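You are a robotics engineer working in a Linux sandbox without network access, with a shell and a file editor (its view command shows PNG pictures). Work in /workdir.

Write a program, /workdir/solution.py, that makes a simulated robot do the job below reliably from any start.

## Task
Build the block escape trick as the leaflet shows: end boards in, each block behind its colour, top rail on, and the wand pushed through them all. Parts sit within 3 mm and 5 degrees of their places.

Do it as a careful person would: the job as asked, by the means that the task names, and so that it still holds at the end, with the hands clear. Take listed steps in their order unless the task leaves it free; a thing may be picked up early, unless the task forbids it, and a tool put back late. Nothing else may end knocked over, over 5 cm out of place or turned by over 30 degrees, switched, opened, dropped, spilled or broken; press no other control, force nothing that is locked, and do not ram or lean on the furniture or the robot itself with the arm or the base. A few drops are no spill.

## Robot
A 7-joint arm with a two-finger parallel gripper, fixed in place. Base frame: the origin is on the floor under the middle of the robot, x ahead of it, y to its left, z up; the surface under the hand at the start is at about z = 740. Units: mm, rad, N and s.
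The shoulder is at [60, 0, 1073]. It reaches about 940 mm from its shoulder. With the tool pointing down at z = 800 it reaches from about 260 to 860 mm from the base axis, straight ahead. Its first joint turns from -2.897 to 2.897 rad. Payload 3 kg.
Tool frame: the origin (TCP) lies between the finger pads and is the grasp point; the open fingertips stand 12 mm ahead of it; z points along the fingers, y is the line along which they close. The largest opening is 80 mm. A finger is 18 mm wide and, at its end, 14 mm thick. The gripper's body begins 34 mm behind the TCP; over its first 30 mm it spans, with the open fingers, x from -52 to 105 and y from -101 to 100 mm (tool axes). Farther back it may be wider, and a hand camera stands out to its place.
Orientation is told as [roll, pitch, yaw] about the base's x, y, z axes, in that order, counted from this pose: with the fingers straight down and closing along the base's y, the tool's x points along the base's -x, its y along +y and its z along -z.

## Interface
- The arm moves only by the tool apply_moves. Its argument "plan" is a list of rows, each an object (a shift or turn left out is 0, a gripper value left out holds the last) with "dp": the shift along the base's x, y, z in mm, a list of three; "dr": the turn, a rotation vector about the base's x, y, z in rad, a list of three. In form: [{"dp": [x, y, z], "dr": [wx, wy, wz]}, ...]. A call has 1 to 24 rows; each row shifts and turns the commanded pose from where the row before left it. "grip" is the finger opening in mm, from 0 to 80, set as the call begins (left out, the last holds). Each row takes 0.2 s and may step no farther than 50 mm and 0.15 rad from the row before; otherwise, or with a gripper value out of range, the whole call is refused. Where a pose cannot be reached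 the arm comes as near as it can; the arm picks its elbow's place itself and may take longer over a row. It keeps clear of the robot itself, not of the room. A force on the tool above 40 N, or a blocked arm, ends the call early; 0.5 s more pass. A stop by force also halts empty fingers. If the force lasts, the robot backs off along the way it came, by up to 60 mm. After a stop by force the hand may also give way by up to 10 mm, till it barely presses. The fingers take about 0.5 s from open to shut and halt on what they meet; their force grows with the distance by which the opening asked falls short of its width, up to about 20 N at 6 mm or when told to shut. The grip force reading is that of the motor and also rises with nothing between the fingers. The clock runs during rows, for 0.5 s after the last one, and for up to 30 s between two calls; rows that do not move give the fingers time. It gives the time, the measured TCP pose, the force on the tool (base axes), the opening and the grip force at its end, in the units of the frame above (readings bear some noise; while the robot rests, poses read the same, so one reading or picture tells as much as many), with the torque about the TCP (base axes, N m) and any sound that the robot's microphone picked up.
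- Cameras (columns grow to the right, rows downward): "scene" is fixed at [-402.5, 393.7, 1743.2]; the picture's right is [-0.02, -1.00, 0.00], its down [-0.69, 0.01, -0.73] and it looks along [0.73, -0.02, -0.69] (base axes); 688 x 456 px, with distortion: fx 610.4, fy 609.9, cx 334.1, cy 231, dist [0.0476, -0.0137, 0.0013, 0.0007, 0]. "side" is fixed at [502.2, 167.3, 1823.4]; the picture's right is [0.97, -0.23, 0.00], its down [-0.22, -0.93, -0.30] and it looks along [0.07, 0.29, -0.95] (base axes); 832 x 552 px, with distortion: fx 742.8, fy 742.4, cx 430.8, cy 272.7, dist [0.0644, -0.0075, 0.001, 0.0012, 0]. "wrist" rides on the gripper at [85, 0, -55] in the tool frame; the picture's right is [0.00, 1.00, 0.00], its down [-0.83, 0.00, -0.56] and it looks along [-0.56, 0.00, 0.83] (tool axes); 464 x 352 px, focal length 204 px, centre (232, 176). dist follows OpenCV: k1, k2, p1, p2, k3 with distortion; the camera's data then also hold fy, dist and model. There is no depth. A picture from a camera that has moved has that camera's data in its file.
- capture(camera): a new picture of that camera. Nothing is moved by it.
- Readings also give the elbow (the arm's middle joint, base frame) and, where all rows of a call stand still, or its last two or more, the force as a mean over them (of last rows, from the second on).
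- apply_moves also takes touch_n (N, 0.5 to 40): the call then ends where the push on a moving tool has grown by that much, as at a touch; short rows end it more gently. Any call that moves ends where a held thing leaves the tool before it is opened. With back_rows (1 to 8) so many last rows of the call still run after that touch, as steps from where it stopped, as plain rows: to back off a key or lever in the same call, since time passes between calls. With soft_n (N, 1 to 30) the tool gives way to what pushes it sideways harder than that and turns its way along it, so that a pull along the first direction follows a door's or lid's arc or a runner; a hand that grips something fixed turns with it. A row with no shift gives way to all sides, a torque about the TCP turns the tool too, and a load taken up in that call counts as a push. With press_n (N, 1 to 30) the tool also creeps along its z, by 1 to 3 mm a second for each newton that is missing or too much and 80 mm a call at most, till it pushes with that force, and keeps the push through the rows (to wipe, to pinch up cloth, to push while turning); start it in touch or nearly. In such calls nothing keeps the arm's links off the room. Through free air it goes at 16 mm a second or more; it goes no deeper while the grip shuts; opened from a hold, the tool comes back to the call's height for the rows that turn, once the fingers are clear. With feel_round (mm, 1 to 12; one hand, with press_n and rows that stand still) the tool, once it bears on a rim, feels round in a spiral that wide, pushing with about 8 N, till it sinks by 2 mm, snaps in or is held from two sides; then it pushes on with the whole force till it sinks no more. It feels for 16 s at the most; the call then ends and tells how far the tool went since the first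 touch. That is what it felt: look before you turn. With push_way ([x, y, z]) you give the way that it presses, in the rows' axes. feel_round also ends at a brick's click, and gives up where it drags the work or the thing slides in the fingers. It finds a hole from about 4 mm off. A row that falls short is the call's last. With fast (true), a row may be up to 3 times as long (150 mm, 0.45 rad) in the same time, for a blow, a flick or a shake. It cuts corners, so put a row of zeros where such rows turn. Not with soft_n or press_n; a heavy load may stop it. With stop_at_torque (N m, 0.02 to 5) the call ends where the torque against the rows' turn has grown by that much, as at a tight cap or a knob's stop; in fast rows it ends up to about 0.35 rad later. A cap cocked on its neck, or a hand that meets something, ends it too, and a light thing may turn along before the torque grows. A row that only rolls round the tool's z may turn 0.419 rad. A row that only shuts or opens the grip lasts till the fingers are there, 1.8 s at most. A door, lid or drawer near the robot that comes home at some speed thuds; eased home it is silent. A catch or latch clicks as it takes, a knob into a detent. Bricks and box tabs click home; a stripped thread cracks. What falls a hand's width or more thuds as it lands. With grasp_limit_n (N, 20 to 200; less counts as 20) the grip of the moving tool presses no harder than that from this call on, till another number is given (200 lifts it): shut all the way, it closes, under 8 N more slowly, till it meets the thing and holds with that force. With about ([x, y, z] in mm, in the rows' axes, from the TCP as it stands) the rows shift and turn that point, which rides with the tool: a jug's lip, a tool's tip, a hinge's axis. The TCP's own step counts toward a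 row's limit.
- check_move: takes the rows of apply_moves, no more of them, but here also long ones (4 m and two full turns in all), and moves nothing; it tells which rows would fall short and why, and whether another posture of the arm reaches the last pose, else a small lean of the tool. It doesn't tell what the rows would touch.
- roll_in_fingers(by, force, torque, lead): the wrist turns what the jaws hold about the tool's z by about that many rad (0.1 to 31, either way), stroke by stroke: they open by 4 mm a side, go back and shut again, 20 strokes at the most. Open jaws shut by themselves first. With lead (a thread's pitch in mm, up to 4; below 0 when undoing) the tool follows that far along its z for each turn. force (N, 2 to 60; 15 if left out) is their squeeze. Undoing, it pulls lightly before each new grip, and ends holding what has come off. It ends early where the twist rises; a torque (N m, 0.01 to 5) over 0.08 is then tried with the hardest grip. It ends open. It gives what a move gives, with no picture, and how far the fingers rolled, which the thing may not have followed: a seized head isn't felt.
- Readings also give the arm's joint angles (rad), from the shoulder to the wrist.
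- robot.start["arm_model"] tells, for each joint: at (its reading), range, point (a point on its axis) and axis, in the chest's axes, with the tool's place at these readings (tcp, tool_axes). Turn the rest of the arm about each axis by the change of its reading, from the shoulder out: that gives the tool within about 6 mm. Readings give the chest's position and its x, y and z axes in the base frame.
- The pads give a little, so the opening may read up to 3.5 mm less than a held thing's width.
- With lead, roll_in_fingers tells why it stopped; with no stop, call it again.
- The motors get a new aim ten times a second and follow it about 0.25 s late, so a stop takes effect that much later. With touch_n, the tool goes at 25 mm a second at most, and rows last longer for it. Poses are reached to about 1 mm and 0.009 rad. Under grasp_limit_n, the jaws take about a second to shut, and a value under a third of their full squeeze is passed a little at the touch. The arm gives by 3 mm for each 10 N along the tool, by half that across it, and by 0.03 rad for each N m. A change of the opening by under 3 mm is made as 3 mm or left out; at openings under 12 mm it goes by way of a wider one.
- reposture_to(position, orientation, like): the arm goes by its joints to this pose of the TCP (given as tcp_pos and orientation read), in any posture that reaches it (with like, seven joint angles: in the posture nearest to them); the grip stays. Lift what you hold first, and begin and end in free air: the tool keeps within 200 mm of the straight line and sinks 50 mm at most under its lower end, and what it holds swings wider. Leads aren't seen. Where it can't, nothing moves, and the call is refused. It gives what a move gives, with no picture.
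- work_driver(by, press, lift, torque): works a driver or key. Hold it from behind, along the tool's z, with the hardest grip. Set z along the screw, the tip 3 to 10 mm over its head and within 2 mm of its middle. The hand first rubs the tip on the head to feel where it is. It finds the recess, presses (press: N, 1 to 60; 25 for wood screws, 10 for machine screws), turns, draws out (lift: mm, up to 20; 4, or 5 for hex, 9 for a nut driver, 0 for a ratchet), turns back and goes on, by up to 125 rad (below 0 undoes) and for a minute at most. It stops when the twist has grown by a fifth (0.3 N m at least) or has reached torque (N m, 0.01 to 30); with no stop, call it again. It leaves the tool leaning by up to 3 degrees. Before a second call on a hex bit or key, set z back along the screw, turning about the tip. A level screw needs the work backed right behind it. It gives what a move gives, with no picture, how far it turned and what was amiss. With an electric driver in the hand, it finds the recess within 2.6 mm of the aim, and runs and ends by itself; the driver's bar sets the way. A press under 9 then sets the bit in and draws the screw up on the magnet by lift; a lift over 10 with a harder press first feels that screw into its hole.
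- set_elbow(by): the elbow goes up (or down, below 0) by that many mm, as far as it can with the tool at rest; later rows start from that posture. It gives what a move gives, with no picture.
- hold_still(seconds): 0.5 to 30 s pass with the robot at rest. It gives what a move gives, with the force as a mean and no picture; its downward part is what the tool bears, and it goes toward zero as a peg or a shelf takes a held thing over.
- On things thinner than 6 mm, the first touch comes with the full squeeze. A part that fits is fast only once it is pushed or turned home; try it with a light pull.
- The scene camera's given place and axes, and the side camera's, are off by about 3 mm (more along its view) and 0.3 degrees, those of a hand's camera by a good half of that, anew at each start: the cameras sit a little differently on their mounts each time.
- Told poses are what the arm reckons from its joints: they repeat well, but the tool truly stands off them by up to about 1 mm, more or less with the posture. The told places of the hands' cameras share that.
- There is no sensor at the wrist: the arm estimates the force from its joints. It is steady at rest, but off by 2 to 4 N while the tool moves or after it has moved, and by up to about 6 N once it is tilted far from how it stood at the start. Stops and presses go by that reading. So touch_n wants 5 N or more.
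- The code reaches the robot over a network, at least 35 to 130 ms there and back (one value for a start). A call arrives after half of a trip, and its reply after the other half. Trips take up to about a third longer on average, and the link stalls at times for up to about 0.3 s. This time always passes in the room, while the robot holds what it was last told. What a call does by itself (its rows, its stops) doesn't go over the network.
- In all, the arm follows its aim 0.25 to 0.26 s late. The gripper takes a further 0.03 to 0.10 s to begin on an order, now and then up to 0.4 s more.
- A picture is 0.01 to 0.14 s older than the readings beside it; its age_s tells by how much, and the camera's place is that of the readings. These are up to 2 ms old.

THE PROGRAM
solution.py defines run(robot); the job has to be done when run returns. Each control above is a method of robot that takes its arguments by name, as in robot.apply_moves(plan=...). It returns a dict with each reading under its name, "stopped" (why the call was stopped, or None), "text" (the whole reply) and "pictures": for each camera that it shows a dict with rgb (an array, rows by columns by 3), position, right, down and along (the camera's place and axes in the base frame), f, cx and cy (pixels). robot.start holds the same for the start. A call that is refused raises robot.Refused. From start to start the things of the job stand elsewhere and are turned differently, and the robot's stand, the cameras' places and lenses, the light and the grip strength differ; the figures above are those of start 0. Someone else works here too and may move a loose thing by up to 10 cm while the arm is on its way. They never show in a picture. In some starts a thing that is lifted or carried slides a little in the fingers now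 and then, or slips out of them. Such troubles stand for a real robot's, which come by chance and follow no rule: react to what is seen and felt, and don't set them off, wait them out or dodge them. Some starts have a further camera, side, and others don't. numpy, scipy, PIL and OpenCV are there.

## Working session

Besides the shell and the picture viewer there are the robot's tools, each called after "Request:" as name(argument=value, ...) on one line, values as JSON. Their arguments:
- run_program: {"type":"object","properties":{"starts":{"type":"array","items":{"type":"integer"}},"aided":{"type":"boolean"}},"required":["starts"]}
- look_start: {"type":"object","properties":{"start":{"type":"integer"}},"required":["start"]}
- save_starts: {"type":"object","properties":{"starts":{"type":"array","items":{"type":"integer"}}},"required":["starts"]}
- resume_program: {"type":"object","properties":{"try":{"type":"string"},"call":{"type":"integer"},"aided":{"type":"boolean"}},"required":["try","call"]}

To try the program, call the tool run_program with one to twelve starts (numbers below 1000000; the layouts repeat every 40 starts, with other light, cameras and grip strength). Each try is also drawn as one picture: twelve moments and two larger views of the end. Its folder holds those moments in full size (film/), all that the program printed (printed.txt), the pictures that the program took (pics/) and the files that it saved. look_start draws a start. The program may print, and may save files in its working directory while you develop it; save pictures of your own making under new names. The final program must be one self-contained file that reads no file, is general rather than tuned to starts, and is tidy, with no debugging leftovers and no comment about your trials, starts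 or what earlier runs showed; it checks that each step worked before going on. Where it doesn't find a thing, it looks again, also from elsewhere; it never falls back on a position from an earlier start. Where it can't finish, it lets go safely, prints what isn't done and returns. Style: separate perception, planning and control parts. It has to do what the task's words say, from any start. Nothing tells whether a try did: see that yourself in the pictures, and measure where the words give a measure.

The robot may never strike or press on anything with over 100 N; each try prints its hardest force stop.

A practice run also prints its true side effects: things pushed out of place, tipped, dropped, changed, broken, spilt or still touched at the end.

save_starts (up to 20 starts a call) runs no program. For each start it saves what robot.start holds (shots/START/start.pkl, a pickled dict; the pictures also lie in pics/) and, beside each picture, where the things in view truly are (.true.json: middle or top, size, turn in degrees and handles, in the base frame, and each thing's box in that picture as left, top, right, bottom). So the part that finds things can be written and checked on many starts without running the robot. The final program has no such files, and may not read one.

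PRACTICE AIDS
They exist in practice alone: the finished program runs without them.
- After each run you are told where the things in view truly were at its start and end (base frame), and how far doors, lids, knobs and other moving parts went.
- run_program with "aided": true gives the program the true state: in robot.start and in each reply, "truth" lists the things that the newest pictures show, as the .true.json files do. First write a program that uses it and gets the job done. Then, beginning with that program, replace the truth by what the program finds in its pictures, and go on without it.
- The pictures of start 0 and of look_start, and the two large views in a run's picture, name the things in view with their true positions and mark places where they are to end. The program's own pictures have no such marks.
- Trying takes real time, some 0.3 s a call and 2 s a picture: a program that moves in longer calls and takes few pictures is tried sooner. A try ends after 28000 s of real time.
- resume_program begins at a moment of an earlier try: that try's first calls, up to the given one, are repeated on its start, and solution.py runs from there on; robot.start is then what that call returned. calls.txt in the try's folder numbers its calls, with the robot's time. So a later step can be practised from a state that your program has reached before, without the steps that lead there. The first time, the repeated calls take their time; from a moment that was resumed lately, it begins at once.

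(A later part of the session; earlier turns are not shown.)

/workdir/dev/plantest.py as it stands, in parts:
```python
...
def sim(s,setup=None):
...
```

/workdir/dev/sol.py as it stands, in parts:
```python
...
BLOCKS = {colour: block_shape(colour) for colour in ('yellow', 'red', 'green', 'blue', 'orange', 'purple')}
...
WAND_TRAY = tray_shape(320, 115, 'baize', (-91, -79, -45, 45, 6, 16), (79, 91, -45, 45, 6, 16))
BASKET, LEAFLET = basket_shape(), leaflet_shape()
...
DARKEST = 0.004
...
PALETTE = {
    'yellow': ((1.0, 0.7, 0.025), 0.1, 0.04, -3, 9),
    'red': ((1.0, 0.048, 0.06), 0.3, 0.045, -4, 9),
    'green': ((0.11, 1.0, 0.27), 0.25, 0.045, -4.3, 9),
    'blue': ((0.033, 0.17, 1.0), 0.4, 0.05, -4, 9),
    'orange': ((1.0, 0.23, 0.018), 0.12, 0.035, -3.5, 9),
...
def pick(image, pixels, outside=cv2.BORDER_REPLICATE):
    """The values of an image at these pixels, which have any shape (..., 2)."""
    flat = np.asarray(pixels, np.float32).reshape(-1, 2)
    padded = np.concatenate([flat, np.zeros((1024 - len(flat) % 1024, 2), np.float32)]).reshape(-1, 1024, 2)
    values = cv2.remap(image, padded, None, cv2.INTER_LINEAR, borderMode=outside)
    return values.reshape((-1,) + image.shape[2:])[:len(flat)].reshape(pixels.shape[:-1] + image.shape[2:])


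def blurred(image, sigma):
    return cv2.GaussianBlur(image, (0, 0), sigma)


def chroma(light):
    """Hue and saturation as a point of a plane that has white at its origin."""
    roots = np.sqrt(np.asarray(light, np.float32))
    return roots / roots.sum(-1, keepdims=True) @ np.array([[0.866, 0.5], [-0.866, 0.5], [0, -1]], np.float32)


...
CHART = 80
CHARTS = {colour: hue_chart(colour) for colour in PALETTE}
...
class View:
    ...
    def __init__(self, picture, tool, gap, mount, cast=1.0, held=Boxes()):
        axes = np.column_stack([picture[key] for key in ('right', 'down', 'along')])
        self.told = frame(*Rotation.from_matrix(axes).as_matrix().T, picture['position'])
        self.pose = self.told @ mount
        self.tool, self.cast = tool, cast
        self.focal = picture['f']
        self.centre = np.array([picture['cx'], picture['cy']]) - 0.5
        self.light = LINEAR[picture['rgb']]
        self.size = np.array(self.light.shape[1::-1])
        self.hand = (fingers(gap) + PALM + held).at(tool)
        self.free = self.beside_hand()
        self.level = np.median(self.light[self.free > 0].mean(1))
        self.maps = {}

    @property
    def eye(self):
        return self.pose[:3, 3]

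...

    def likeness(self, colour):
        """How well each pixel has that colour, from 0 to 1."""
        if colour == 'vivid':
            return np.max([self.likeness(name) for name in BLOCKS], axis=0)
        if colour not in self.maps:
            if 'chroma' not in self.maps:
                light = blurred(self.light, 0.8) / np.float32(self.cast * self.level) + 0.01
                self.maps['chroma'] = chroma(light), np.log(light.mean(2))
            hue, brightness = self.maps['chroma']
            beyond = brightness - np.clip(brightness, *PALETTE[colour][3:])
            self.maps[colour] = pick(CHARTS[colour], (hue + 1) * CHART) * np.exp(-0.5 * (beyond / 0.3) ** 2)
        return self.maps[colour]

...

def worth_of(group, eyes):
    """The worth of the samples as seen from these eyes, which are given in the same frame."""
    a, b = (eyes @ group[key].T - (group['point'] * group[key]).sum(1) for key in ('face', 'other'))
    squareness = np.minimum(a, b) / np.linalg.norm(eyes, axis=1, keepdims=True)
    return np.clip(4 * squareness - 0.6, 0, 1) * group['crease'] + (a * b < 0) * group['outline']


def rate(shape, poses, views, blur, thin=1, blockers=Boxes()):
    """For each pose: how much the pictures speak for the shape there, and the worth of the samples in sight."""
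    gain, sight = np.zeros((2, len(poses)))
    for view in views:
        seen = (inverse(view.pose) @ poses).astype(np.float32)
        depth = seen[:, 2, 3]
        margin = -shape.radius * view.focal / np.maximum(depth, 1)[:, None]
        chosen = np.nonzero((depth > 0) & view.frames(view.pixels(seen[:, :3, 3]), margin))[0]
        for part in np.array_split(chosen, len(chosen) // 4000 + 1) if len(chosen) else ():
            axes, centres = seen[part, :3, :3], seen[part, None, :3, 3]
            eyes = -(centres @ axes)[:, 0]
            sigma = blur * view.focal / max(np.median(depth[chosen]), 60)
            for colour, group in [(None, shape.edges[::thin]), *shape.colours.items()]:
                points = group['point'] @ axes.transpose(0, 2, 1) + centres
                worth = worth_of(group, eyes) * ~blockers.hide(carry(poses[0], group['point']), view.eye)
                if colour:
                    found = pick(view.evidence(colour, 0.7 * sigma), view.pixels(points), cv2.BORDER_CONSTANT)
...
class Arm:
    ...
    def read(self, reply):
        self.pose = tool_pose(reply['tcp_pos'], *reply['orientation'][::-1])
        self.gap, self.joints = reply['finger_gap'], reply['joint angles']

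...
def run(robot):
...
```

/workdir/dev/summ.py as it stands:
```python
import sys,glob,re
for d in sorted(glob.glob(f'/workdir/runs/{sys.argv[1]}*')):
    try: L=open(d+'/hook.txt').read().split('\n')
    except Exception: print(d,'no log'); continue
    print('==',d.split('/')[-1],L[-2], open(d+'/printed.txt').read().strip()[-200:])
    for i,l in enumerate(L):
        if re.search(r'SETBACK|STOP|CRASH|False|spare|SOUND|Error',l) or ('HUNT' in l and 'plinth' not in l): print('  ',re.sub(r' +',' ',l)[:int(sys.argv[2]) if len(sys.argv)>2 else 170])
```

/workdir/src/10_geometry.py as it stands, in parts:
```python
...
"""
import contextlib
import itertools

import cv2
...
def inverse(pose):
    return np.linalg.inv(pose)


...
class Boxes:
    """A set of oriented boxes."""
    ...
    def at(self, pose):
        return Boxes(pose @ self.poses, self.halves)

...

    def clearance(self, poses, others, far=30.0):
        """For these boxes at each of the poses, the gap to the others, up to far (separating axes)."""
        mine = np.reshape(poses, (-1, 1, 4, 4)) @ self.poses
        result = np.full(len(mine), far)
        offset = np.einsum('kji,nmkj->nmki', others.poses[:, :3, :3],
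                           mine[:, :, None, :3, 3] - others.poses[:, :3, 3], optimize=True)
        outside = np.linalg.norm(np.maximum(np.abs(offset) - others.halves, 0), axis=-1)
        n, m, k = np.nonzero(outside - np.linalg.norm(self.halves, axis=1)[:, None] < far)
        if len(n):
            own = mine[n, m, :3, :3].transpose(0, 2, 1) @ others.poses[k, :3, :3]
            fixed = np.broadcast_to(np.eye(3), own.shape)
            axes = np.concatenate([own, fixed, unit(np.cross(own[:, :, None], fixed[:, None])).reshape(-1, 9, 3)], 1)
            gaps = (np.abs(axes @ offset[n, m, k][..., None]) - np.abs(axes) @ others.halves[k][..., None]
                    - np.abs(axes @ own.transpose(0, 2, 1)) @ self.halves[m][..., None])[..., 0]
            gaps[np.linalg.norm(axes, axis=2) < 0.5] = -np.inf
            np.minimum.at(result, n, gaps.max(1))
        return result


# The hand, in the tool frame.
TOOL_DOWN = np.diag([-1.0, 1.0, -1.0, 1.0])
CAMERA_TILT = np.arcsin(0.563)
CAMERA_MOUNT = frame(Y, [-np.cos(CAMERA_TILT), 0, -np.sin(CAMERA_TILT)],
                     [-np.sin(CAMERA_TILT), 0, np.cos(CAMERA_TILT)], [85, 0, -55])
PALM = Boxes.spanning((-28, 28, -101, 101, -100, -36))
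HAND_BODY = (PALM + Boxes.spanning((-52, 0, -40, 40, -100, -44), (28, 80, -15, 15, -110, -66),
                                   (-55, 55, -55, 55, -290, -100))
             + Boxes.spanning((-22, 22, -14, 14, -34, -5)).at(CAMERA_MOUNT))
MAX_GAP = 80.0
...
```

Request:
run_program(starts=[0,14,22,11,37,23], aided=true)

```text
start 0: the program did not end by itself; ended at 289 s after 158 calls; force stops 0; side effects: none; picture: runs/012_start0/film.png
truly, at the start (base frame, mm): weighted plinth middle [506.0, 374.0, 755.0], turned -124.0 degrees; green block middle [420.0, 612.0, 762.0], turned -54.0 degrees; red block middle [415.0, 520.0, 762.0], turned -43.0 degrees; yellow block middle [376.0, 662.0, 762.0], turned -133.0 degrees; purple block middle [328.0, 619.0, 762.0], turned -49.0 degrees; orange block middle [463.0, 562.0, 762.0], turned 41.0 degrees; blue block middle [372.0, 570.0, 762.0], turned 41.0 degrees; end board middle [444.0, 686.0, 774.0], turned -49.0 degrees; end board middle [497.0, 626.0, 774.0], turned -49.0 degrees; top rail middle [871.0, 320.0, 762.0], turned -45.0 degrees; black wand middle [836.0, 284.0, 762.0], turned -45.0 degrees
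truly, at the end (base frame, mm): weighted plinth middle [507.0, 374.0, 755.0], turned -124.0 degrees; green block middle [556.0, 449.0, 781.0], turned -124.0 degrees; red block middle [537.0, 419.0, 781.0], turned -123.0 degrees; yellow block middle [517.0, 389.0, 781.0], turned -124.0 degrees; purple block middle [496.0, 359.0, 781.0], turned -124.0 degrees; orange block middle [477.0, 329.0, 781.0], turned 56.0 degrees; blue block middle [457.0, 299.0, 781.0], turned 56.0 degrees; end board middle [572.0, 472.0, 786.0], turned -123.0 degrees; end board middle [441.0, 276.0, 786.0], turned -124.0 degrees; top rail middle [871.0, 320.0, 762.0], turned -45.0 degrees; black wand middle [836.0, 284.0, 762.0], turned -45.0 degrees; block tray middle [421.0, 613.0, 746.0], turned -49.0 degrees; block escape leaflet middle [775.0, 633.0, 873.0], turned -45.0 degrees; wand tray middle [856.0, 304.0, 751.0], turned -45.0 degrees

start 14: the program ran to its end; ended at 973 s after 598 calls; force stops 0; side effects: none; picture: runs/012_start14/film.png
truly, at the start (base frame, mm): weighted plinth middle [564.0, -81.0, 755.0], turned 5.0 degrees; green block middle [628.0, 173.0, 762.0], turned -99.0 degrees; red block middle [560.0, 111.0, 762.0], turned -88.0 degrees; yellow block middle [632.0, 239.0, 762.0], turned -178.0 degrees; purple block middle [568.0, 243.0, 762.0], turned -94.0 degrees; orange block middle [624.0, 107.0, 762.0], turned -4.0 degrees; blue block middle [564.0, 177.0, 762.0], turned -4.0 degrees; end board middle [697.0, 209.0, 774.0], turned -94.0 degrees; end board middle [692.0, 129.0, 774.0], turned -94.0 degrees; top rail middle [742.0, -390.0, 762.0], turned -90.0 degrees; black wand middle [692.0, -390.0, 762.0], turned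 -90.0 degrees; block tray middle [630.0, 173.0, 746.0], turned -94.0 degrees
truly, at the end (base frame, mm): weighted plinth middle [564.0, -78.0, 755.0], turned 4.0 degrees; green block middle [473.0, -84.0, 781.0], turned -176.0 degrees; red block middle [510.0, -81.0, 781.0], turned -176.0 degrees; yellow block middle [546.0, -80.0, 781.0], turned -176.0 degrees; purple block middle [582.0, -77.0, 781.0], turned -176.0 degrees; orange block middle [617.0, -75.0, 781.0], turned 4.0 degrees; blue block middle [653.0, -71.0, 781.0], turned 4.0 degrees; end board middle [446.0, -86.0, 786.0], turned -176.0 degrees; end board middle [681.0, -70.0, 786.0], turned -176.0 degrees; top rail middle [564.0, -77.0, 807.0], turned -176.0 degrees; black wand middle [566.0, -177.0, 792.0], turned -89.0 degrees; wand tray middle [720.0, -390.0, 751.0], turned -90.0 degrees; block escape leaflet middle [897.0, -95.0, 873.0], turned -90.0 degrees; block tray middle [630.0, 173.0, 746.0], turned -94.0 degrees
Not finished: there is no clear way. Not in place: wand.

start 22: the program ran to its end; ended at 450 s after 207 calls; force stops 0; side effects: none; picture: runs/012_start22/film.png
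truly, at the start (base frame, mm): weighted plinth middle [620.0, 297.0, 755.0], turned -36.0 degrees; green block middle [396.0, 638.0, 762.0], turned -54.0 degrees; red block middle [391.0, 546.0, 762.0], turned -43.0 degrees; yellow block middle [352.0, 687.0, 762.0], turned -133.0 degrees; purple block middle [311.0, 642.0, 762.0], turned 86.0 degrees; orange block middle [439.0, 588.0, 762.0], turned 41.0 degrees; blue block middle [348.0, 595.0, 762.0], turned 41.0 degrees; end board middle [419.0, 712.0, 774.0], turned -49.0 degrees; end board middle [472.0, 652.0, 774.0], turned -49.0 degrees; top rail middle [889.0, 292.0, 762.0], turned -48.0 degrees; black wand middle [852.0, 259.0, 762.0], turned -48.0 degrees; block tray middle [397.0, 639.0, 746.0], turned -49.0 degrees
truly, at the end (base frame, mm): weighted plinth middle [620.0, 297.0, 755.0], turned -36.0 degrees; green block middle [547.0, 349.0, 781.0], turned -36.0 degrees; red block middle [576.0, 328.0, 781.0], turned -36.0 degrees; yellow block middle [606.0, 308.0, 781.0], turned 144.0 degrees; purple block middle [634.0, 287.0, 781.0], turned -36.0 degrees; orange block middle [664.0, 265.0, 781.0], turned -36.0 degrees; blue block middle [692.0, 245.0, 781.0], turned -36.0 degrees; end board middle [524.0, 366.0, 786.0], turned -35.0 degrees; end board middle [715.0, 229.0, 786.0], turned -36.0 degrees; top rail middle [889.0, 293.0, 762.0], turned -47.0 degrees; black wand middle [851.0, 257.0, 762.0], turned -47.0 degrees; wand tray middle [871.0, 276.0, 751.0], turned -47.0 degrees; block escape leaflet middle [714.0, 676.0, 873.0], turned -47.0 degrees
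Not finished: there is nowhere to set the top rail down. Not in place: top rail, wand.

start 11: the program ran to its end; ended at 767 s after 342 calls; force stops 0; side effects: none; picture: runs/012_start11/film.png
truly, at the start (base frame, mm): weighted plinth middle [501.0, 457.0, 755.0], turned -39.0 degrees; green block middle [266.0, 758.0, 762.0], turned -31.0 degrees; red block middle [297.0, 671.0, 762.0], turned -20.0 degrees; yellow block middle [207.0, 787.0, 762.0], turned -110.0 degrees; purple block middle [180.0, 746.0, 762.0], turned 162.0 degrees; orange block middle [315.0, 743.0, 762.0], turned -113.0 degrees; blue block middle [238.0, 700.0, 762.0], turned 64.0 degrees; end board middle [260.0, 836.0, 774.0], turned -26.0 degrees; end board middle [332.0, 800.0, 774.0], turned -26.0 degrees; top rail middle [717.0, 468.0, 762.0], turned -45.0 degrees; black wand middle [682.0, 432.0, 762.0], turned -45.0 degrees
truly, at the end (base frame, mm): weighted plinth middle [501.0, 457.0, 755.0], turned -39.0 degrees; green block middle [431.0, 514.0, 781.0], turned -39.0 degrees; red block middle [459.0, 491.0, 781.0], turned -39.0 degrees; yellow block middle [487.0, 469.0, 781.0], turned -39.0 degrees; purple block middle [515.0, 446.0, 781.0], turned 141.0 degrees; orange block middle [544.0, 423.0, 781.0], turned 141.0 degrees; blue block middle [572.0, 401.0, 781.0], turned -39.0 degrees; end board middle [410.0, 532.0, 786.0], turned -39.0 degrees; end board middle [332.0, 800.0, 774.0], turned -26.0 degrees; top rail middle [717.0, 468.0, 762.0], turned -45.0 degrees; black wand middle [682.0, 432.0, 762.0], turned -45.0 degrees; wand tray middle [701.0, 452.0, 751.0], turned -45.0 degrees; block escape leaflet middle [606.0, 803.0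, 873.0], turned -46.0 degrees
Not finished: the end board is not where it was. Not in place: end board, top rail, wand.

start 37: the program did not end by itself; ended at 79 s after 38 calls; force stops 0; side effects: none; picture: runs/012_start37/film.png
truly, at the start (base frame, mm): weighted plinth middle [543.0, -51.0, 755.0], turned -88.0 degrees; green block middle [628.0, 220.0, 762.0], turned -95.0 degrees; red block middle [564.0, 154.0, 762.0], turned -84.0 degrees; yellow block middle [619.0, 289.0, 762.0], turned -117.0 degrees; purple block middle [564.0, 286.0, 762.0], turned -90.0 degrees; orange block middle [628.0, 154.0, 762.0], turned 0.0 degrees; blue block middle [564.0, 220.0, 762.0], turned 0.0 degrees; end board middle [695.0, 260.0, 774.0], turned -90.0 degrees; end board middle [695.0, 180.0, 774.0], turned -90.0 degrees; top rail middle [745.0, -299.0, 762.0], turned -89.0 degrees; black wand middle [695.0, -299.0, 762.0], turned -89.0 degrees; red t-shirt middle [644.0, 476.0, 790.0], its own corners (two of the hem, then the upper outer ends) [[601.0, 378.0, 746.0], [619.0, 410.0, 745.0], [684.0, 380.0, 774.0], [669.0, 380.0, 748.0]], the middle of its top edge [666.0, 534.0, 823.0], 12% lying open; washing basket middle [650.0, 480.0, 782.0], turned 180.0 degrees
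truly, at the end (base frame, mm): weighted plinth middle [543.0, -51.0, 755.0], turned -88.0 degrees; green block middle [628.0, 220.0, 762.0], turned -95.0 degrees; red block middle [564.0, 154.0, 762.0], turned -84.0 degrees; yellow block middle [619.0, 289.0, 762.0], turned -117.0 degrees; purple block middle [564.0, 286.0, 762.0], turned -90.0 degrees; orange block middle [628.0, 154.0, 762.0], turned 0.0 degrees; blue block middle [564.0, 220.0, 762.0], turned 0.0 degrees; end board middle [695.0, 260.0, 774.0], turned -90.0 degrees; end board middle [695.0, 180.0, 774.0], turned -90.0 degrees; top rail middle [745.0, -299.0, 762.0], turned -89.0 degrees; black wand middle [695.0, -299.0, 762.0], turned -89.0 degrees; block tray middle [630.0, 220.0, 746.0], turned -90.0 degrees; red t-shirt middle [644.0, 476.0, 790.0], its own corners (two of the hem, then the upper outer ends) [[601.0, 378.0, 746.0], [619.0, 410.0, 745.0], [684.0, 380.0, 774.0], [669.0, 380.0, 748.0]], the middle of its top edge [666.0, 534.0, 823.0], 12% lying open; washing basket middle [650.0, 480.0, 782.0], turned 180.0 degrees; block escape leaflet middle [895.0, -20.0, 873.0], turned -90.0 degrees

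start 23: the program ran to its end; ended at 649 s after 333 calls; force stops 0; side effects: none; picture: runs/012_start23/film.png
truly, at the start (base frame, mm): weighted plinth middle [406.0, 429.0, 755.0], turned -130.0 degrees; green block middle [244.0, 702.0, 762.0], turned -44.0 degrees; red block middle [239.0, 601.0, 762.0], turned -42.0 degrees; yellow block middle [193.0, 744.0, 762.0], turned -123.0 degrees; purple block middle [152.0, 695.0, 762.0], turned -39.0 degrees; orange block middle [285.0, 671.0, 762.0], turned 163.0 degrees; blue block middle [203.0, 653.0, 762.0], turned 51.0 degrees; end board middle [255.0, 780.0, 774.0], turned -39.0 degrees; end board middle [317.0, 729.0, 774.0], turned -39.0 degrees; top rail middle [730.0, 390.0, 762.0], turned -45.0 degrees; black wand middle [694.0, 355.0, 762.0], turned -45.0 degrees; wand tray middle [714.0, 375.0, 751.0], turned -45.0 degrees; block escape leaflet middle [614.0, 727.0, 873.0], turned -43.0 degrees; block tray middle [245.0, 704.0, 746.0], turned -39.0 degrees
truly, at the end (base frame, mm): weighted plinth middle [406.0, 429.0, 755.0], turned -130.0 degrees; green block middle [464.0, 497.0, 781.0], turned -130.0 degrees; red block middle [440.0, 470.0, 781.0], turned -130.0 degrees; yellow block middle [417.0, 443.0, 781.0], turned -130.0 degrees; purple block middle [394.0, 415.0, 781.0], turned -130.0 degrees; orange block middle [371.0, 387.0, 781.0], turned -130.0 degrees; blue block middle [348.0, 359.0, 781.0], turned 50.0 degrees; end board middle [482.0, 519.0, 786.0], turned -130.0 degrees; end board middle [330.0, 339.0, 786.0], turned -130.0 degrees; top rail middle [407.0, 429.0, 807.0], turned -130.0 degrees; black wand middle [486.0, 384.0, 794.0], turned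 -28.0 degrees; wand tray middle [714.0, 375.0, 751.0], turned -45.0 degrees; block escape leaflet middle [614.0, 727.0, 873.0], turned -43.0 degrees; block tray middle [244.0, 704.0, 746.0], turned -39.0 degrees
Not finished: there is no clear way. Not in place: wand.
```

```bash
cd /workdir; python3 dev/summ.py 012 150 | cut -c1-200 | awk '!(/locate .* False/ && c++>14)' | head -150; for s in 0 37; do tail -12 runs/012_start$s/printed.txt; done
```

```text
/workdir/runs/012_start0 no log
== 012_start11 [766s c342 p119] cpu 315 Not finished: the end board is not where it was. Not in place: end board, top rail, wand.
   [84s c34 p12] INSERT r617 tw130 p35 ro0 spare end [ 0.2 -0.7 -0.3] [-0.1 -0.1 0.4] touch [1.2, 0.2, 1.4]
   [125s c55 p16] SETBACK in carry_on : there is no way to take hold of the end board 
   [127s c56 p16] HUNT end board
   [230s c114 p28] STOP stopped in row 7: the held thing left the tool; the commanded pose is now the measured one [] [371.8, 624.3, 864.6] [0.7, 0.0, 1.
   [230s c114 p28] SOUND ['heard: thud']
   [230s c114 p28] SETBACK in move : the arm was stopped on its way 
   [230s c114 p28] HUNT blue block
   [290s c146 p35] SETBACK in insert : the orange block did not go in felt [-0. 0.1 -6.2] [ 0. -0.1 0.1] [-0.5, 0.8, 0.5] gap 31.6
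   [329s c170 p40] track purple block False [ 0. -0. 0.] [-0. -0. 0.] q5/0.06 err [ 0.1 0.1 -0.1] 0.2 SEAT [ 0. 0. -0.] [-0. -0. -0.]
   [329s c170 p40] HUNT purple block
   [347s c178 p44] track end board False [-0. 0. 0.] [ 0. -0. 0.] q0/0.01 err [-2.1 -1. 0.8] 0.6 SEAT [-1.4 -1. 1. ] [-1.4 1.8 0.4]
   [347s c178 p44] HUNT end board
   [355s c182 p46] locate end board False 
   [363s c186 p48] locate end board False 
   [374s c190 p50] locate end board False 
   [384s c194 p52] locate end board False 
   [395s c198 p54] locate end board False 
   [405s c202 p56] locate end board False 
   [416s c206 p58] locate end board False 
   [427s c210 p60] SETBACK in carry_on : there is no way to take hold of the end board 
   [427s c210 p60] HUNT end board
   [439s c214 p62] locate end board False 
   [447s c218 p64] locate end board False 
   [458s c222 p66] locate end board False 
   [469s c226 p68] locate end board False 
   [480s c230 p70] locate end board False 
   [499s c236 p72] locate end board False 
   [508s c240 p74] locate end board False 
   [520s c244 p76] SETBACK in carry_on : there is no way to take hold of the end board 
   [520s c244 p76] HUNT end board
   [532s c248 p78] SETBACK in carry_on : there is no way to take hold of the end board 
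   [532s c248 p78] HUNT end board
   [541s c252 p80] SETBACK in carry_on : there is no way to take hold of the end board 
   [541s c252 p80] HUNT end board
   [549s c256 p82] SETBACK in carry_on : there is no way to take hold of the end board 
   [549s c256 p82] HUNT end board
   [558s c260 p84] locate end board False 
   [570s c265 p86] SETBACK in carry_on : there is no way to take hold of the end board 
   [570s c265 p86] HUNT end board
   [582s c269 p88] SETBACK in carry_on : there is no way to take hold of the end board 
   [582s c269 p88] HUNT end board
   [592s c273 p90] SETBACK in carry_on : there is no way to take hold of the end board 
   [592s c273 p90] HUNT end board
   [630s c288 p96] SETBACK in carry_on : there is no way to take hold of the end board 
   [630s c288 p96] HUNT end board
   [642s c293 p98] SETBACK in carry_on : there is no way to take hold of the end board 
   [642s c293 p98] HUNT end board
   [650s c297 p100] SETBACK in carry_on : there is no way to take hold of the end board 
   [650s c297 p100] HUNT end board
   [670s c306 p104] SETBACK in carry_on : there is no way to take hold of the end board 
   [670s c306 p104] HUNT end board
   [680s c310 p106] SETBACK in carry_on : there is no way to take hold of the end board 
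   [680s c310 p106] HUNT end board
   [719s c325 p112] SETBACK in carry_on : there is no way to take hold of the end board 
   [719s c325 p112] HUNT end board
   [732s c330 p114] SETBACK in carry_on : there is no way to take hold of the end board 
   [732s c330 p114] HUNT end board
   [764s c341 p119] track end board False [ 0. 0. -0.] [-0. -0. 0.] q-20/-0.27 err [ 331.2 -159. 3.2] 86.5 
   [764s c341 p119] SETBACK in approach : the end board is not where it was 
   [766s c342 p119] STOP None ['out of reach, approached as far as the arm can: row 1'] [705.9, 406.6, 847.5] [1.2, 0.3, -0.1] 25.7 [0.838, 0.942, -0.243
== 012_start14 [973s c598 p139] cpu 272 Not finished: there is no clear way. Not in place: wand.
   [98s c52 p15] SETBACK in insert : the end board did not go in felt [ -0.3 0.1 -13.4] [-0.1 0.4 -0. ] [-0.7, 0.7, -0.2] gap 43.7
   [99s c53 p15] STOP None ['out of reach, approached as far as the arm can: row 1'] [446.6, -92.0, 836.6] [-0.2, 0.6, -0.6] 43.7 [0.417, 0.103, -0.609, 
   [251s c157 p36] SETBACK in insert : the green block did not go in felt [ 0.3 0. -6.6] [ 0.1 -0.3 -0.1] [-0.2, -0.4, 0.3] gap 31.4
   [259s c163 p37] SETBACK in insert : the green block did not go in felt [-0.1 0.3 -6.7] [-0. -0. -0.1] [-0.3, 0.8, -0.4] gap 31.4
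   [451s c305 p65] SETBACK in insert : the green block did not go in felt [-0.4 -0.1 -6. ] [ 0.2 -0.2 -0.2] [-0.5, 0.8, 2.5] gap 31.4
   [452s c306 p65] STOP None ['out of reach, approached as far as the arm can: row 1'] [476.3, -87.1, 835.0] [0.7, 1.3, -0.4] 31.4 [0.565, 0.195, -0.7, 2
   [460s c312 p66] SETBACK in insert : the green block did not go in felt [ 0.3 0.2 -7. ] [-0.1 -0.1 -0.2] [-0.8, 0.3, 1.3] gap 31.4
   [461s c313 p66] STOP None ['out of reach, approached as far as the arm can: row 1'] [478.5, -87.8, 834.9] [-2.0, 0.2, -1.6] 31.4 [0.559, 0.201, -0.695
   [490s c335 p70] SETBACK in insert : the green block did not go in felt [ 0.2 0.5 -7.3] [-0.2 0. 0.2] [-1.6, 1.8, 0.5] gap 31.4
   [491s c336 p70] STOP None ['out of reach, approached as far as the arm can: row 1'] [476.0, -85.4, 835.5] [-0.3, -0.5, -0.8] 31.4 [0.546, 0.188, -0.68
   [499s c342 p71] SETBACK in insert : the green block did not go in felt [-0.5 0.5 -7. ] [0.1 0. 0.1] [-0.8, 1.8, 0.0] gap 31.4
   [500s c343 p71] STOP None ['out of reach, approached as far as the arm can: row 1'] [476.9, -88.5, 834.8] [0.0, 0.8, -0.1] 31.4 [0.525, 0.192, -0.667,
   [508s c349 p72] SETBACK in insert : the green block did not go in felt [-0. -0.6 -6.6] [-0. -0. 0.] [-0.1, 0.2, -1.1] gap 31.4
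   [509s c350 p72] STOP None ['out of reach, approached as far as the arm can: row 1'] [475.2, -85.6, 835.4] [-0.5, 1.5, 0.1] 31.4 [0.522, 0.183, -0.658,
   [517s c356 p73] SETBACK in insert : the green block did not go in felt [-0. 0.4 -7.3] [ 0. -0. 0.] [-4.9, 0.5, 6.4] gap 31.4
   [518s c357 p73] STOP None ['out of reach, approached as far as the arm can: row 1'] [477.7, -88.0, 835.2] [0.0, 0.4, -1.0] 31.4 [0.499, 0.188, -0.642,
   [545s c378 p77] SETBACK in insert : the green block did not go in felt [-0.1 -0.6 -7.4] [-0.1 0.3 -0.1] [0.4, 0.6, -0.3] gap 31.4
   [546s c379 p77] STOP None ['out of reach, approached as far as the arm can: row 1'] [477.0, -88.3, 838.1] [-0.5, -0.2, 0.4] 31.4 [0.532, 0.182, -0.679
   [554s c385 p78] SETBACK in insert : the green block did not go in felt [-0.2 0.8 -8.2] [ 0. -0.1 0.1] [-1.0, 1.2, 1.9] gap 31.4
   [555s c386 p78] STOP None ['out of reach, approached as far as the arm can: row 1'] [479.0, -86.3, 838.1] [-1.0, 0.5, 0.2] 31.4 [0.52, 0.182, -0.661, 
   [584s c409 p82] SETBACK in insert : the green block did not go in felt [-0.7 0.6 -7. ] [-0.1 -0.2 -0.2] [-0.2, 0.6, 0.1] gap 31.4
   [585s c410 p82] STOP None ['out of reach, approached as far as the arm can: row 1'] [477.4, -83.8, 835.9] [-1.2, -0.3, -0.4] 31.4 [0.532, 0.185, -0.66
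   [593s c416 p83] SETBACK in insert : the green block did not go in felt [ 0.3 0.1 -6.4] [ 0. -0.2 0.2] [-1.0, 1.5, 1.0] gap 31.4
   [594s c417 p83] STOP None ['out of reach, approached as far as the arm can: row 1'] [477.4, -84.5, 835.7] [0.0, -0.2, -1.5] 31.4 [0.525, 0.187, -0.661
   [709s c484 p98] plinth False [0. 0.5 0.2] [ 0. -0. -0.] q-0.02 err [-0.9 -0.4 0.2] -0.1
   [739s c498 p105] plinth False [-0. 0.2 -0.5] [ 0. -0. 0.1] q-0.03 err [-2.2 -0.2 -0.3] -0.4
   [778s c517 p109] SETBACK in travel : there is no clear way 
   [781s c518 p109] STOP None ['out of reach, approached as far as the arm can: row 1'] [564.5, -173.5, 985.2] [-1.6, 0.7, 0.5] 10.4 [0.6, 0.18, -1.004, 
   [788s c522 p111] SETBACK in travel : there is no clear way 
   [790s c523 p111] STOP None ['out of reach, approached as far as the arm can: row 1'] [565.0, -174.1, 985.0] [-0.2, 1.4, -0.9] 10.4 [0.649, 0.197, -1.0
   [797s c527 p113] SETBACK in travel : there is no clear way 
   [800s c528 p113] STOP None ['out of reach, approached as far as the arm can: row 1'] [565.1, -174.1, 985.3] [-0.7, 0.2, -0.1] 10.4 [0.271, 0.124, -0.6
   [807s c532 p115] SETBACK in travel : there is no clear way 
   [809s c533 p115] STOP None ['out of reach, approached as far as the arm can: row 1'] [565.2, -173.6, 985.3] [-1.1, 1.3, -0.8] 10.4 [0.26, 0.122, -0.64
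   [816s c537 p117] SETBACK in travel : there is no clear way 
   [819s c538 p117] STOP None ['out of reach, approached as far as the arm can: row 1'] [565.4, -173.9, 985.6] [0.1, 0.9, 0.4] 10.4 [0.25, 0.12, -0.635, 
   [826s c542 p119] SETBACK in travel : there is no clear way 
   [829s c543 p119] STOP None ['out of reach, approached as far as the arm can: row 1'] [565.1, -174.3, 985.2] [-0.8, 0.7, 0.0] 10.4 [0.302, 0.131, -0.69
   [836s c547 p121] SETBACK in travel : there is no clear way 
   [838s c548 p121] STOP None ['out of reach, approached as far as the arm can: row 1'] [565.2, -172.7, 985.2] [-0.9, 1.7, 0.2] 10.4 [0.333, 0.129, -0.71
   [845s c552 p123] SETBACK in travel : there is no clear way 
   [848s c553 p123] STOP None ['out of reach, approached as far as the arm can: row 1'] [565.5, -173.5, 985.3] [-0.7, 0.9, -1.5] 10.4 [0.365, 0.134, -0.7
   [854s c557 p125] SETBACK in travel : there is no clear way 
   [857s c558 p125] STOP None ['out of reach, approached as far as the arm can: row 1'] [564.3, -174.2, 985.1] [-0.3, 0.4, 0.3] 10.4 [0.405, 0.136, -0.79
   [864s c562 p127] SETBACK in travel : there is no clear way 
   [867s c563 p127] STOP None ['out of reach, approached as far as the arm can: row 1'] [566.0, -174.0, 985.2] [-0.5, 1.4, 0.4] 10.4 [0.492, 0.157, -0.88
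   [874s c567 p129] SETBACK in travel : there is no clear way 
   [876s c568 p129] STOP None ['out of reach, approached as far as the arm can: row 1'] [564.2, -174.1, 985.2] [-0.4, 1.7, 1.0] 10.4 [0.51, 0.155, -0.906
   [883s c572 p131] SETBACK in travel : there is no clear way 
   [885s c573 p131] STOP None ['out of reach, approached as far as the arm can: row 1'] [565.7, -173.4, 984.9] [-1.2, 0.9, 0.5] 10.4 [0.6, 0.18, -0.998, 
   [892s c577 p133] SETBACK in travel : there is no clear way 
   [895s c578 p133] STOP None ['out of reach, approached as far as the arm can: row 1'] [565.2, -173.1, 984.8] [-0.8, 1.8, 0.8] 10.4 [0.625, 0.187, -1.02
   [902s c582 p135] SETBACK in travel : there is no clear way 
   [905s c583 p135] STOP None ['out of reach, approached as far as the arm can: row 1'] [565.7, -174.8, 985.7] [1.1, 2.1, -1.0] 10.4 [0.223, 0.126, -0.61
   [913s c587 p137] SETBACK in travel : there is no clear way 
   [921s c591 p139] SETBACK in travel : there is no clear way 
   [924s c592 p139] STOP None ['out of reach, approached as far as the arm can: row 1'] [564.8, -174.2, 986.1] [-0.5, 1.0, 0.1] 10.4 [0.26, 0.12, -0.648,
   [924s c592 p139] SETBACK in deliver : there is nowhere to set the wand down 
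   [940s c593 p139] STOP None ['out of reach, approached as far as the arm can: row 1'] [564.8, -174.2, 986.1] [-0.4, 0.9, 0.2] 10.4 [0.26, 0.12, -0.648,
   [940s c593 p139] SETBACK in deliver : there is nowhere to set the wand down 
   [960s c594 p139] STOP None ['out of reach, approached as far as the arm can: row 1'] [564.8, -174.2, 986.1] [-0.3, 1.0, 0.1] 10.4 [0.26, 0.12, -0.648,
== 012_start22 [450s c207 p45] cpu 300 Not finished: there is nowhere to set the top rail down. Not in place: top rail, wand.
   [82s c37 p13] plinth False [-0.1 -0.2 -0. ] [ 0. -0. 0.] q0.25 err [ 0. -0.2 0.3] 0.3
   [109s c52 p15] SETBACK in insert : the end board did not go in felt [ 0.1 0. -13.4] [-0.1 -0.1 0. ] [-1.1, 0.5, -0.2] gap 11.8
   [175s c91 p22] SETBACK in insert : the red block did not go in felt [-1.2 0.2 -6. ] [ 0.2 -0. -0.1] [-1.7, 1.0, 1.6] gap 31.7
   [236s c127 p29] SETBACK in insert : the blue block did not go in felt [-0.4 0.1 -5.7] [-0.2 -0.3 0. ] [0.2, 0.9, -1.0] gap 31.6
   [244s c133 p30] SETBACK in insert : the blue block did not go in felt [ 0. 0.3 -6.2] [-0. 0.1 0. ] [-1.1, 0.6, -1.3] gap 31.6
   [306s c168 p37] INSERT r547 tw113 p-20 ro-0 spare end [-0. -0. -0.] [-0. 0.3 -0.3] touch [-0.5, 0.4, 2.0]
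   [350s c190 p42] SETBACK in carry_on : there is no way to take hold of the top rail 
   [350s c190 p42] HUNT top rail
   [405s c202 p45] SETBACK in deliver : there is nowhere to set the top rail down 
   [412s c203 p45] SETBACK in deliver : there is nowhere to set the top rail down 
   [412s c203 p45] SETBACK in deliver : there is nowhere to set the top rail down 
   [412s c203 p45] SETBACK in deliver : there is nowhere to set the top rail down 
   [412s c203 p45] SETBACK in deliver : there is nowhere to set the top rail down 
   [412s c203 p45] SETBACK in deliver : there is nowhere to set the top rail down 
   [412s c203 p45] SETBACK in deliver : there is nowhere to set the top rail down 
   [412s c203 p45] SETBACK in deliver : there is nowhere to set the top rail down 
   [412s c203 p45] SETBACK in deliver : there is nowhere to set the top rail down 
   [412s c203 p45] SETBACK in deliver : there is nowhere to set the top rail down 
   [412s c203 p45] SETBACK in deliver : there is nowhere to set the top rail down 
   [412s c203 p45] SETBACK in deliver : there is nowhere to set the top rail down 
   [412s c203 p45] SETBACK in deliver : there is nowhere to set the top rail down 
   [412s c203 p45] SETBACK in deliver : there is nowhere to set the top rail down 
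   [412s c203 p45] SETBACK in deliver : there is nowhere to set the top rail down 
   [412s c203 p45] SETBACK in deliver : there is nowhere to set the top rail down 
   [412s c203 p45] SETBACK in deliver : there is nowhere to set the top rail down 
```

```bash
cd /workdir; ls -la runs/012_start0 runs/012_start37 | head -30; tail -4 runs/012_start0/calls.txt runs/012_start37/calls.txt; free -m; nproc; cat /sys/fs/cgroup/memory.max 2>/dev/null; ls -la --time-style=full-iso runs/012_start*/calls.txt; df -h /workdir | tail -1
```

```text
runs/012_start0:
total 1620
drwxr-xr-x  4 agent agent    4096 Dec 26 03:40 .
drwxr-xr-x 29 agent agent    4096 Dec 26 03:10 ..
-rw-r--r--  1 agent agent    3489 Jan  1  1970 calls.txt
drwxr-xr-x  2 agent agent    4096 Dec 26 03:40 film
-rw-r--r--  1 agent agent 1536796 Jan  1  1970 film.png
drwxr-xr-x  2 agent agent    4096 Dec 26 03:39 pics
-rw-r--r--  1 agent agent       0 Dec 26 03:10 printed.txt
-rw-r--r--  1 agent agent   96119 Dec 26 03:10 solution.py

runs/012_start37:
total 1556
drwxr-xr-x  4 agent agent    4096 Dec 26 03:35 .
drwxr-xr-x 29 agent agent    4096 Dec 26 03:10 ..
-rw-r--r--  1 agent agent     751 Jan  1  1970 calls.txt
drwxr-xr-x  2 agent agent    4096 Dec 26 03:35 film
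-rw-r--r--  1 agent agent 1474045 Jan  1  1970 film.png
drwxr-xr-x  2 agent agent    4096 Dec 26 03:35 pics
-rw-r--r--  1 agent agent       0 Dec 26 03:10 printed.txt
-rw-r--r--  1 agent agent   96119 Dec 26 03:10 solution.py
               total        used        free      shared  buff/cache   available
Mem:            3984         344        3507          13         352        3640
Swap:              0           0           0
2
-rw-r--r-- 1 agent agent  3489 1970-01-01 00:00:00.000000000 +0000 runs/012_start0/calls.txt
-rw-r--r-- 1 agent agent  7574 1970-01-01 00:00:00.000000000 +0000 runs/012_start11/calls.txt
-rw-r--r-- 1 agent agent 13572 1970-01-01 00:00:00.000000000 +0000 runs/012_start14/calls.txt
-rw-r--r-- 1 agent agent  4631 1970-01-01 00:00:00.000000000 +0000 runs/012_start22/calls.txt
-rw-r--r-- 1 agent agent  7446 1970-01-01 00:00:00.000000000 +0000 runs/012_start23/calls.txt
-rw-r--r-- 1 agent agent   751 1970-01-01 00:00:00.000000000 +0000 runs/012_start37/calls.txt
/dev/vda        252G  2.4G   79G   3% /tail: option used in invalid context -- 4
```

```bash
cd /workdir; cat > dev/ed.py <<'E'
G,SH,PE,SC,PL,CO=['/workdir/src/'+n for n in ('10_geometry.py','15_shapes.py','20_perception.py','25_scene.py','30_planning.py','40_control.py')]
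def sub(f,a,b):
    s=open(f).read(); assert s.count(a)==1,(f,a,s.count(a)); open(f,'w').write(s.replace(a,b))
def between(f,a,b,new):
    s=open(f).read(); assert s.count(a)==1,(f,a,s.count(a)); i=s.index(a); j=s.index(b,i) if b else len(s); open(f,'w').write(s[:i]+new+s[j:])
E
cp dev/sol.py dev/sol_old.py
cd dev; python3 - <<'E'
from ed import *
between(G,'    def clearance(self','# The hand, in the tool frame','''    def clearance(self, poses, others, far=30.0):
        """For these boxes at each of the poses, the gap to the others, up to far."""
        poses = np.reshape(poses, (-1, 4, 4))
        result = np.full(len(poses), far, np.float32)
        into_others = inverse(others.poses)[:, :3].astype(np.float32)
        own_halves, other_halves = self.halves.T.astype(np.float32), others.halves.T.astype(np.float32)
        reach = np.linalg.norm(own_halves, axis=0)[:, None] + np.float32(far)
        for first in range(0, len(poses), 400):
            mine = (poses[first:first + 400, None] @ self.poses).astype(np.float32)
            offsets = np.array([mine[..., 3] @ into_others[:, axis].T for axis in range(3)])
            outside = np.maximum(np.abs(offsets) - other_halves[:, None, None], 0)
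            n, m, k = np.nonzero((outside * outside).sum(0) < reach ** 2)
            axes = np.ascontiguousarray((into_others[k, :, :3] @ mine[n, m, :3, :3]).T)
            np.minimum.at(result, first + n, separation(axes, offsets[:, n, m, k], own_halves[:, m], other_halves[:, k]))
        return result


def separation(axes, offset, a, b):
    """The widest gap along any separating axis between boxes of halves a, given in the frames of boxes of halves b."""
    size, one, two = np.abs(axes), [1, 2, 0], [2, 0, 1]
    along_a = np.abs((axes * offset).sum(1)) - a - (size * b).sum(1)
    along_b = np.abs(offset) - b - (size * a[:, None]).sum(0)
    across = (np.abs(offset[two] * axes[:, one] - offset[one] * axes[:, two]) - b[one] * size[:, two] - b[two] * size[:, one]
              - a[one, None] * size[two] - a[two, None] * size[one] - 0.01) / np.sqrt(np.maximum(1 - axes * axes, 1e-6))
    return np.maximum(np.maximum(along_a, along_b).max(0), across.max((0, 1)))


''')
sub(G,'import contextlib\n','import contextlib\nimport functools\n')
between(PE,'    def likeness(self','def worth_of','''    @functools.lru_cache(maxsize=12)
    def hues(self):
        """For each pixel, its cell in the hue charts and its log brightness."""
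        light = blurred(self.light, 0.8) / np.float32(self.cast * self.level) + 0.01
        return (chroma(light) + 1) * CHART, np.log(light.mean(2))

    @functools.lru_cache(maxsize=24)
    def likeness(self, colour):
        """How well each pixel has that colour, from 0 to 1."""
        if colour == 'vivid':
            return np.max([self.likeness(name) for name in BLOCKS], axis=0)
        cells, brightness = self.hues()
        beyond = brightness - np.clip(brightness, *PALETTE[colour][3:])
        return pick(CHARTS[colour], cells) * np.exp(-0.5 * (beyond / 0.3) ** 2)

    def evidence(self, colour, sigma):
        """A blurred map of a colour or, without one, of the edges' doubled angle; then whether it is in sight."""
        return self.layers(colour, 2 ** (round(2 * np.log2(np.clip(sigma, 0.7, 16))) / 2))

    @functools.lru_cache(maxsize=30)
    def layers(self, colour, sigma):
        if colour:
            layers = [blurred(self.likeness(colour), sigma)]
        else:
            smooth = np.log(blurred(self.light, sigma) + DARKEST)
            dx, dy = (cv2.Sobel(smooth, -1, k, 1 - k, scale=(sigma + 0.5) / 8) for k in (1, 0))
            xx, xy, yy = ((first * second) @ np.ones(3, np.float32) for first, second in ((dx, dx), (dx, dy), (dy, dy)))
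            layers = [layer / (xx + yy + 0.15 ** 2) for layer in (yy - xx, -2 * xy)]
        return cv2.merge([layer * self.free for layer in layers] + [self.free])


''')
sub(PE,"        self.maps = {}\n","")
sub(PE,"len(chosen) // 4000 + 1","len(chosen) // 1500 + 1")
E
cd ..; ./build.sh dev/hook.py; cd dev; cat > t10.py <<'E'
import sol_old as o, sol as n, numpy as np, time
from scipy.spatial.transform import Rotation
rng=np.random.default_rng(0)
P=np.tile(np.eye(4),(3000,1,1)); P[:,:3,:3]=Rotation.random(3000).as_matrix(); P[:,:3,3]=rng.normal(0,150,(3000,3)); P[:1000,:3,:3]=np.eye(3)
t=time.time(); a=o.HAND_BODY.clearance(P,o.WAND_TRAY.solids+o.LEAFLET.solids); t1=time.time(); b=n.HAND_BODY.clearance(P,n.WAND_TRAY.solids+n.LEAFLET.solids); print(t1-t,time.time()-t1,np.abs(a-b).max(),(a<30).mean())
print(n.HAND_BODY.clearance(P[:2],n.Boxes()), n.HAND_BODY.clearance(P[:0],n.ROOM))
E
python3 t10.py; python3 t9.py 5 0 37; python3 - <<'E'
import cProfile,pstats
from plantest import *
cProfile.run('sim(0)','/tmp/p'); pstats.Stats('/tmp/p').sort_stats('tottime').print_stats(8)
E
```

```text
0.047974586486816406 0.007188320159912109 95.53450403814017 0.5083333333333333
[30. 30.] []
import 115.764 1.33451644
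5 115.764 4.310579781 4.311828374862671
0 164.032 6.504654547 6.519080638885498
37 164.032 5.673394250000001 5.699707269668579
Sat Dec 26 04:02:31 2026    /tmp/p

         1646074 function calls (1646027 primitive calls) in 7.996 seconds

   Ordered by: internal time
   List reduced from 280 to 8 due to restriction <8>

   ncalls  tottime  percall  cumtime  percall filename:lineno(function)
     2632    2.801    0.001    3.511    0.001 /workdir/dev/sol.py:1047(forward)
      188    1.336    0.007    6.030    0.032 /workdir/dev/sol.py:1060(margin)
     1012    0.793    0.001    1.322    0.001 /workdir/dev/sol.py:130(clearance)
    31214    0.208    0.000    0.208    0.000 {method 'reduce' of 'numpy.ufunc' objects}
     1960    0.199    0.000    0.199    0.000 {method 'nonzero' of 'numpy.ndarray' objects}
     1776    0.154    0.000    0.179    0.000 /workdir/dev/sol.py:147(separation)
```

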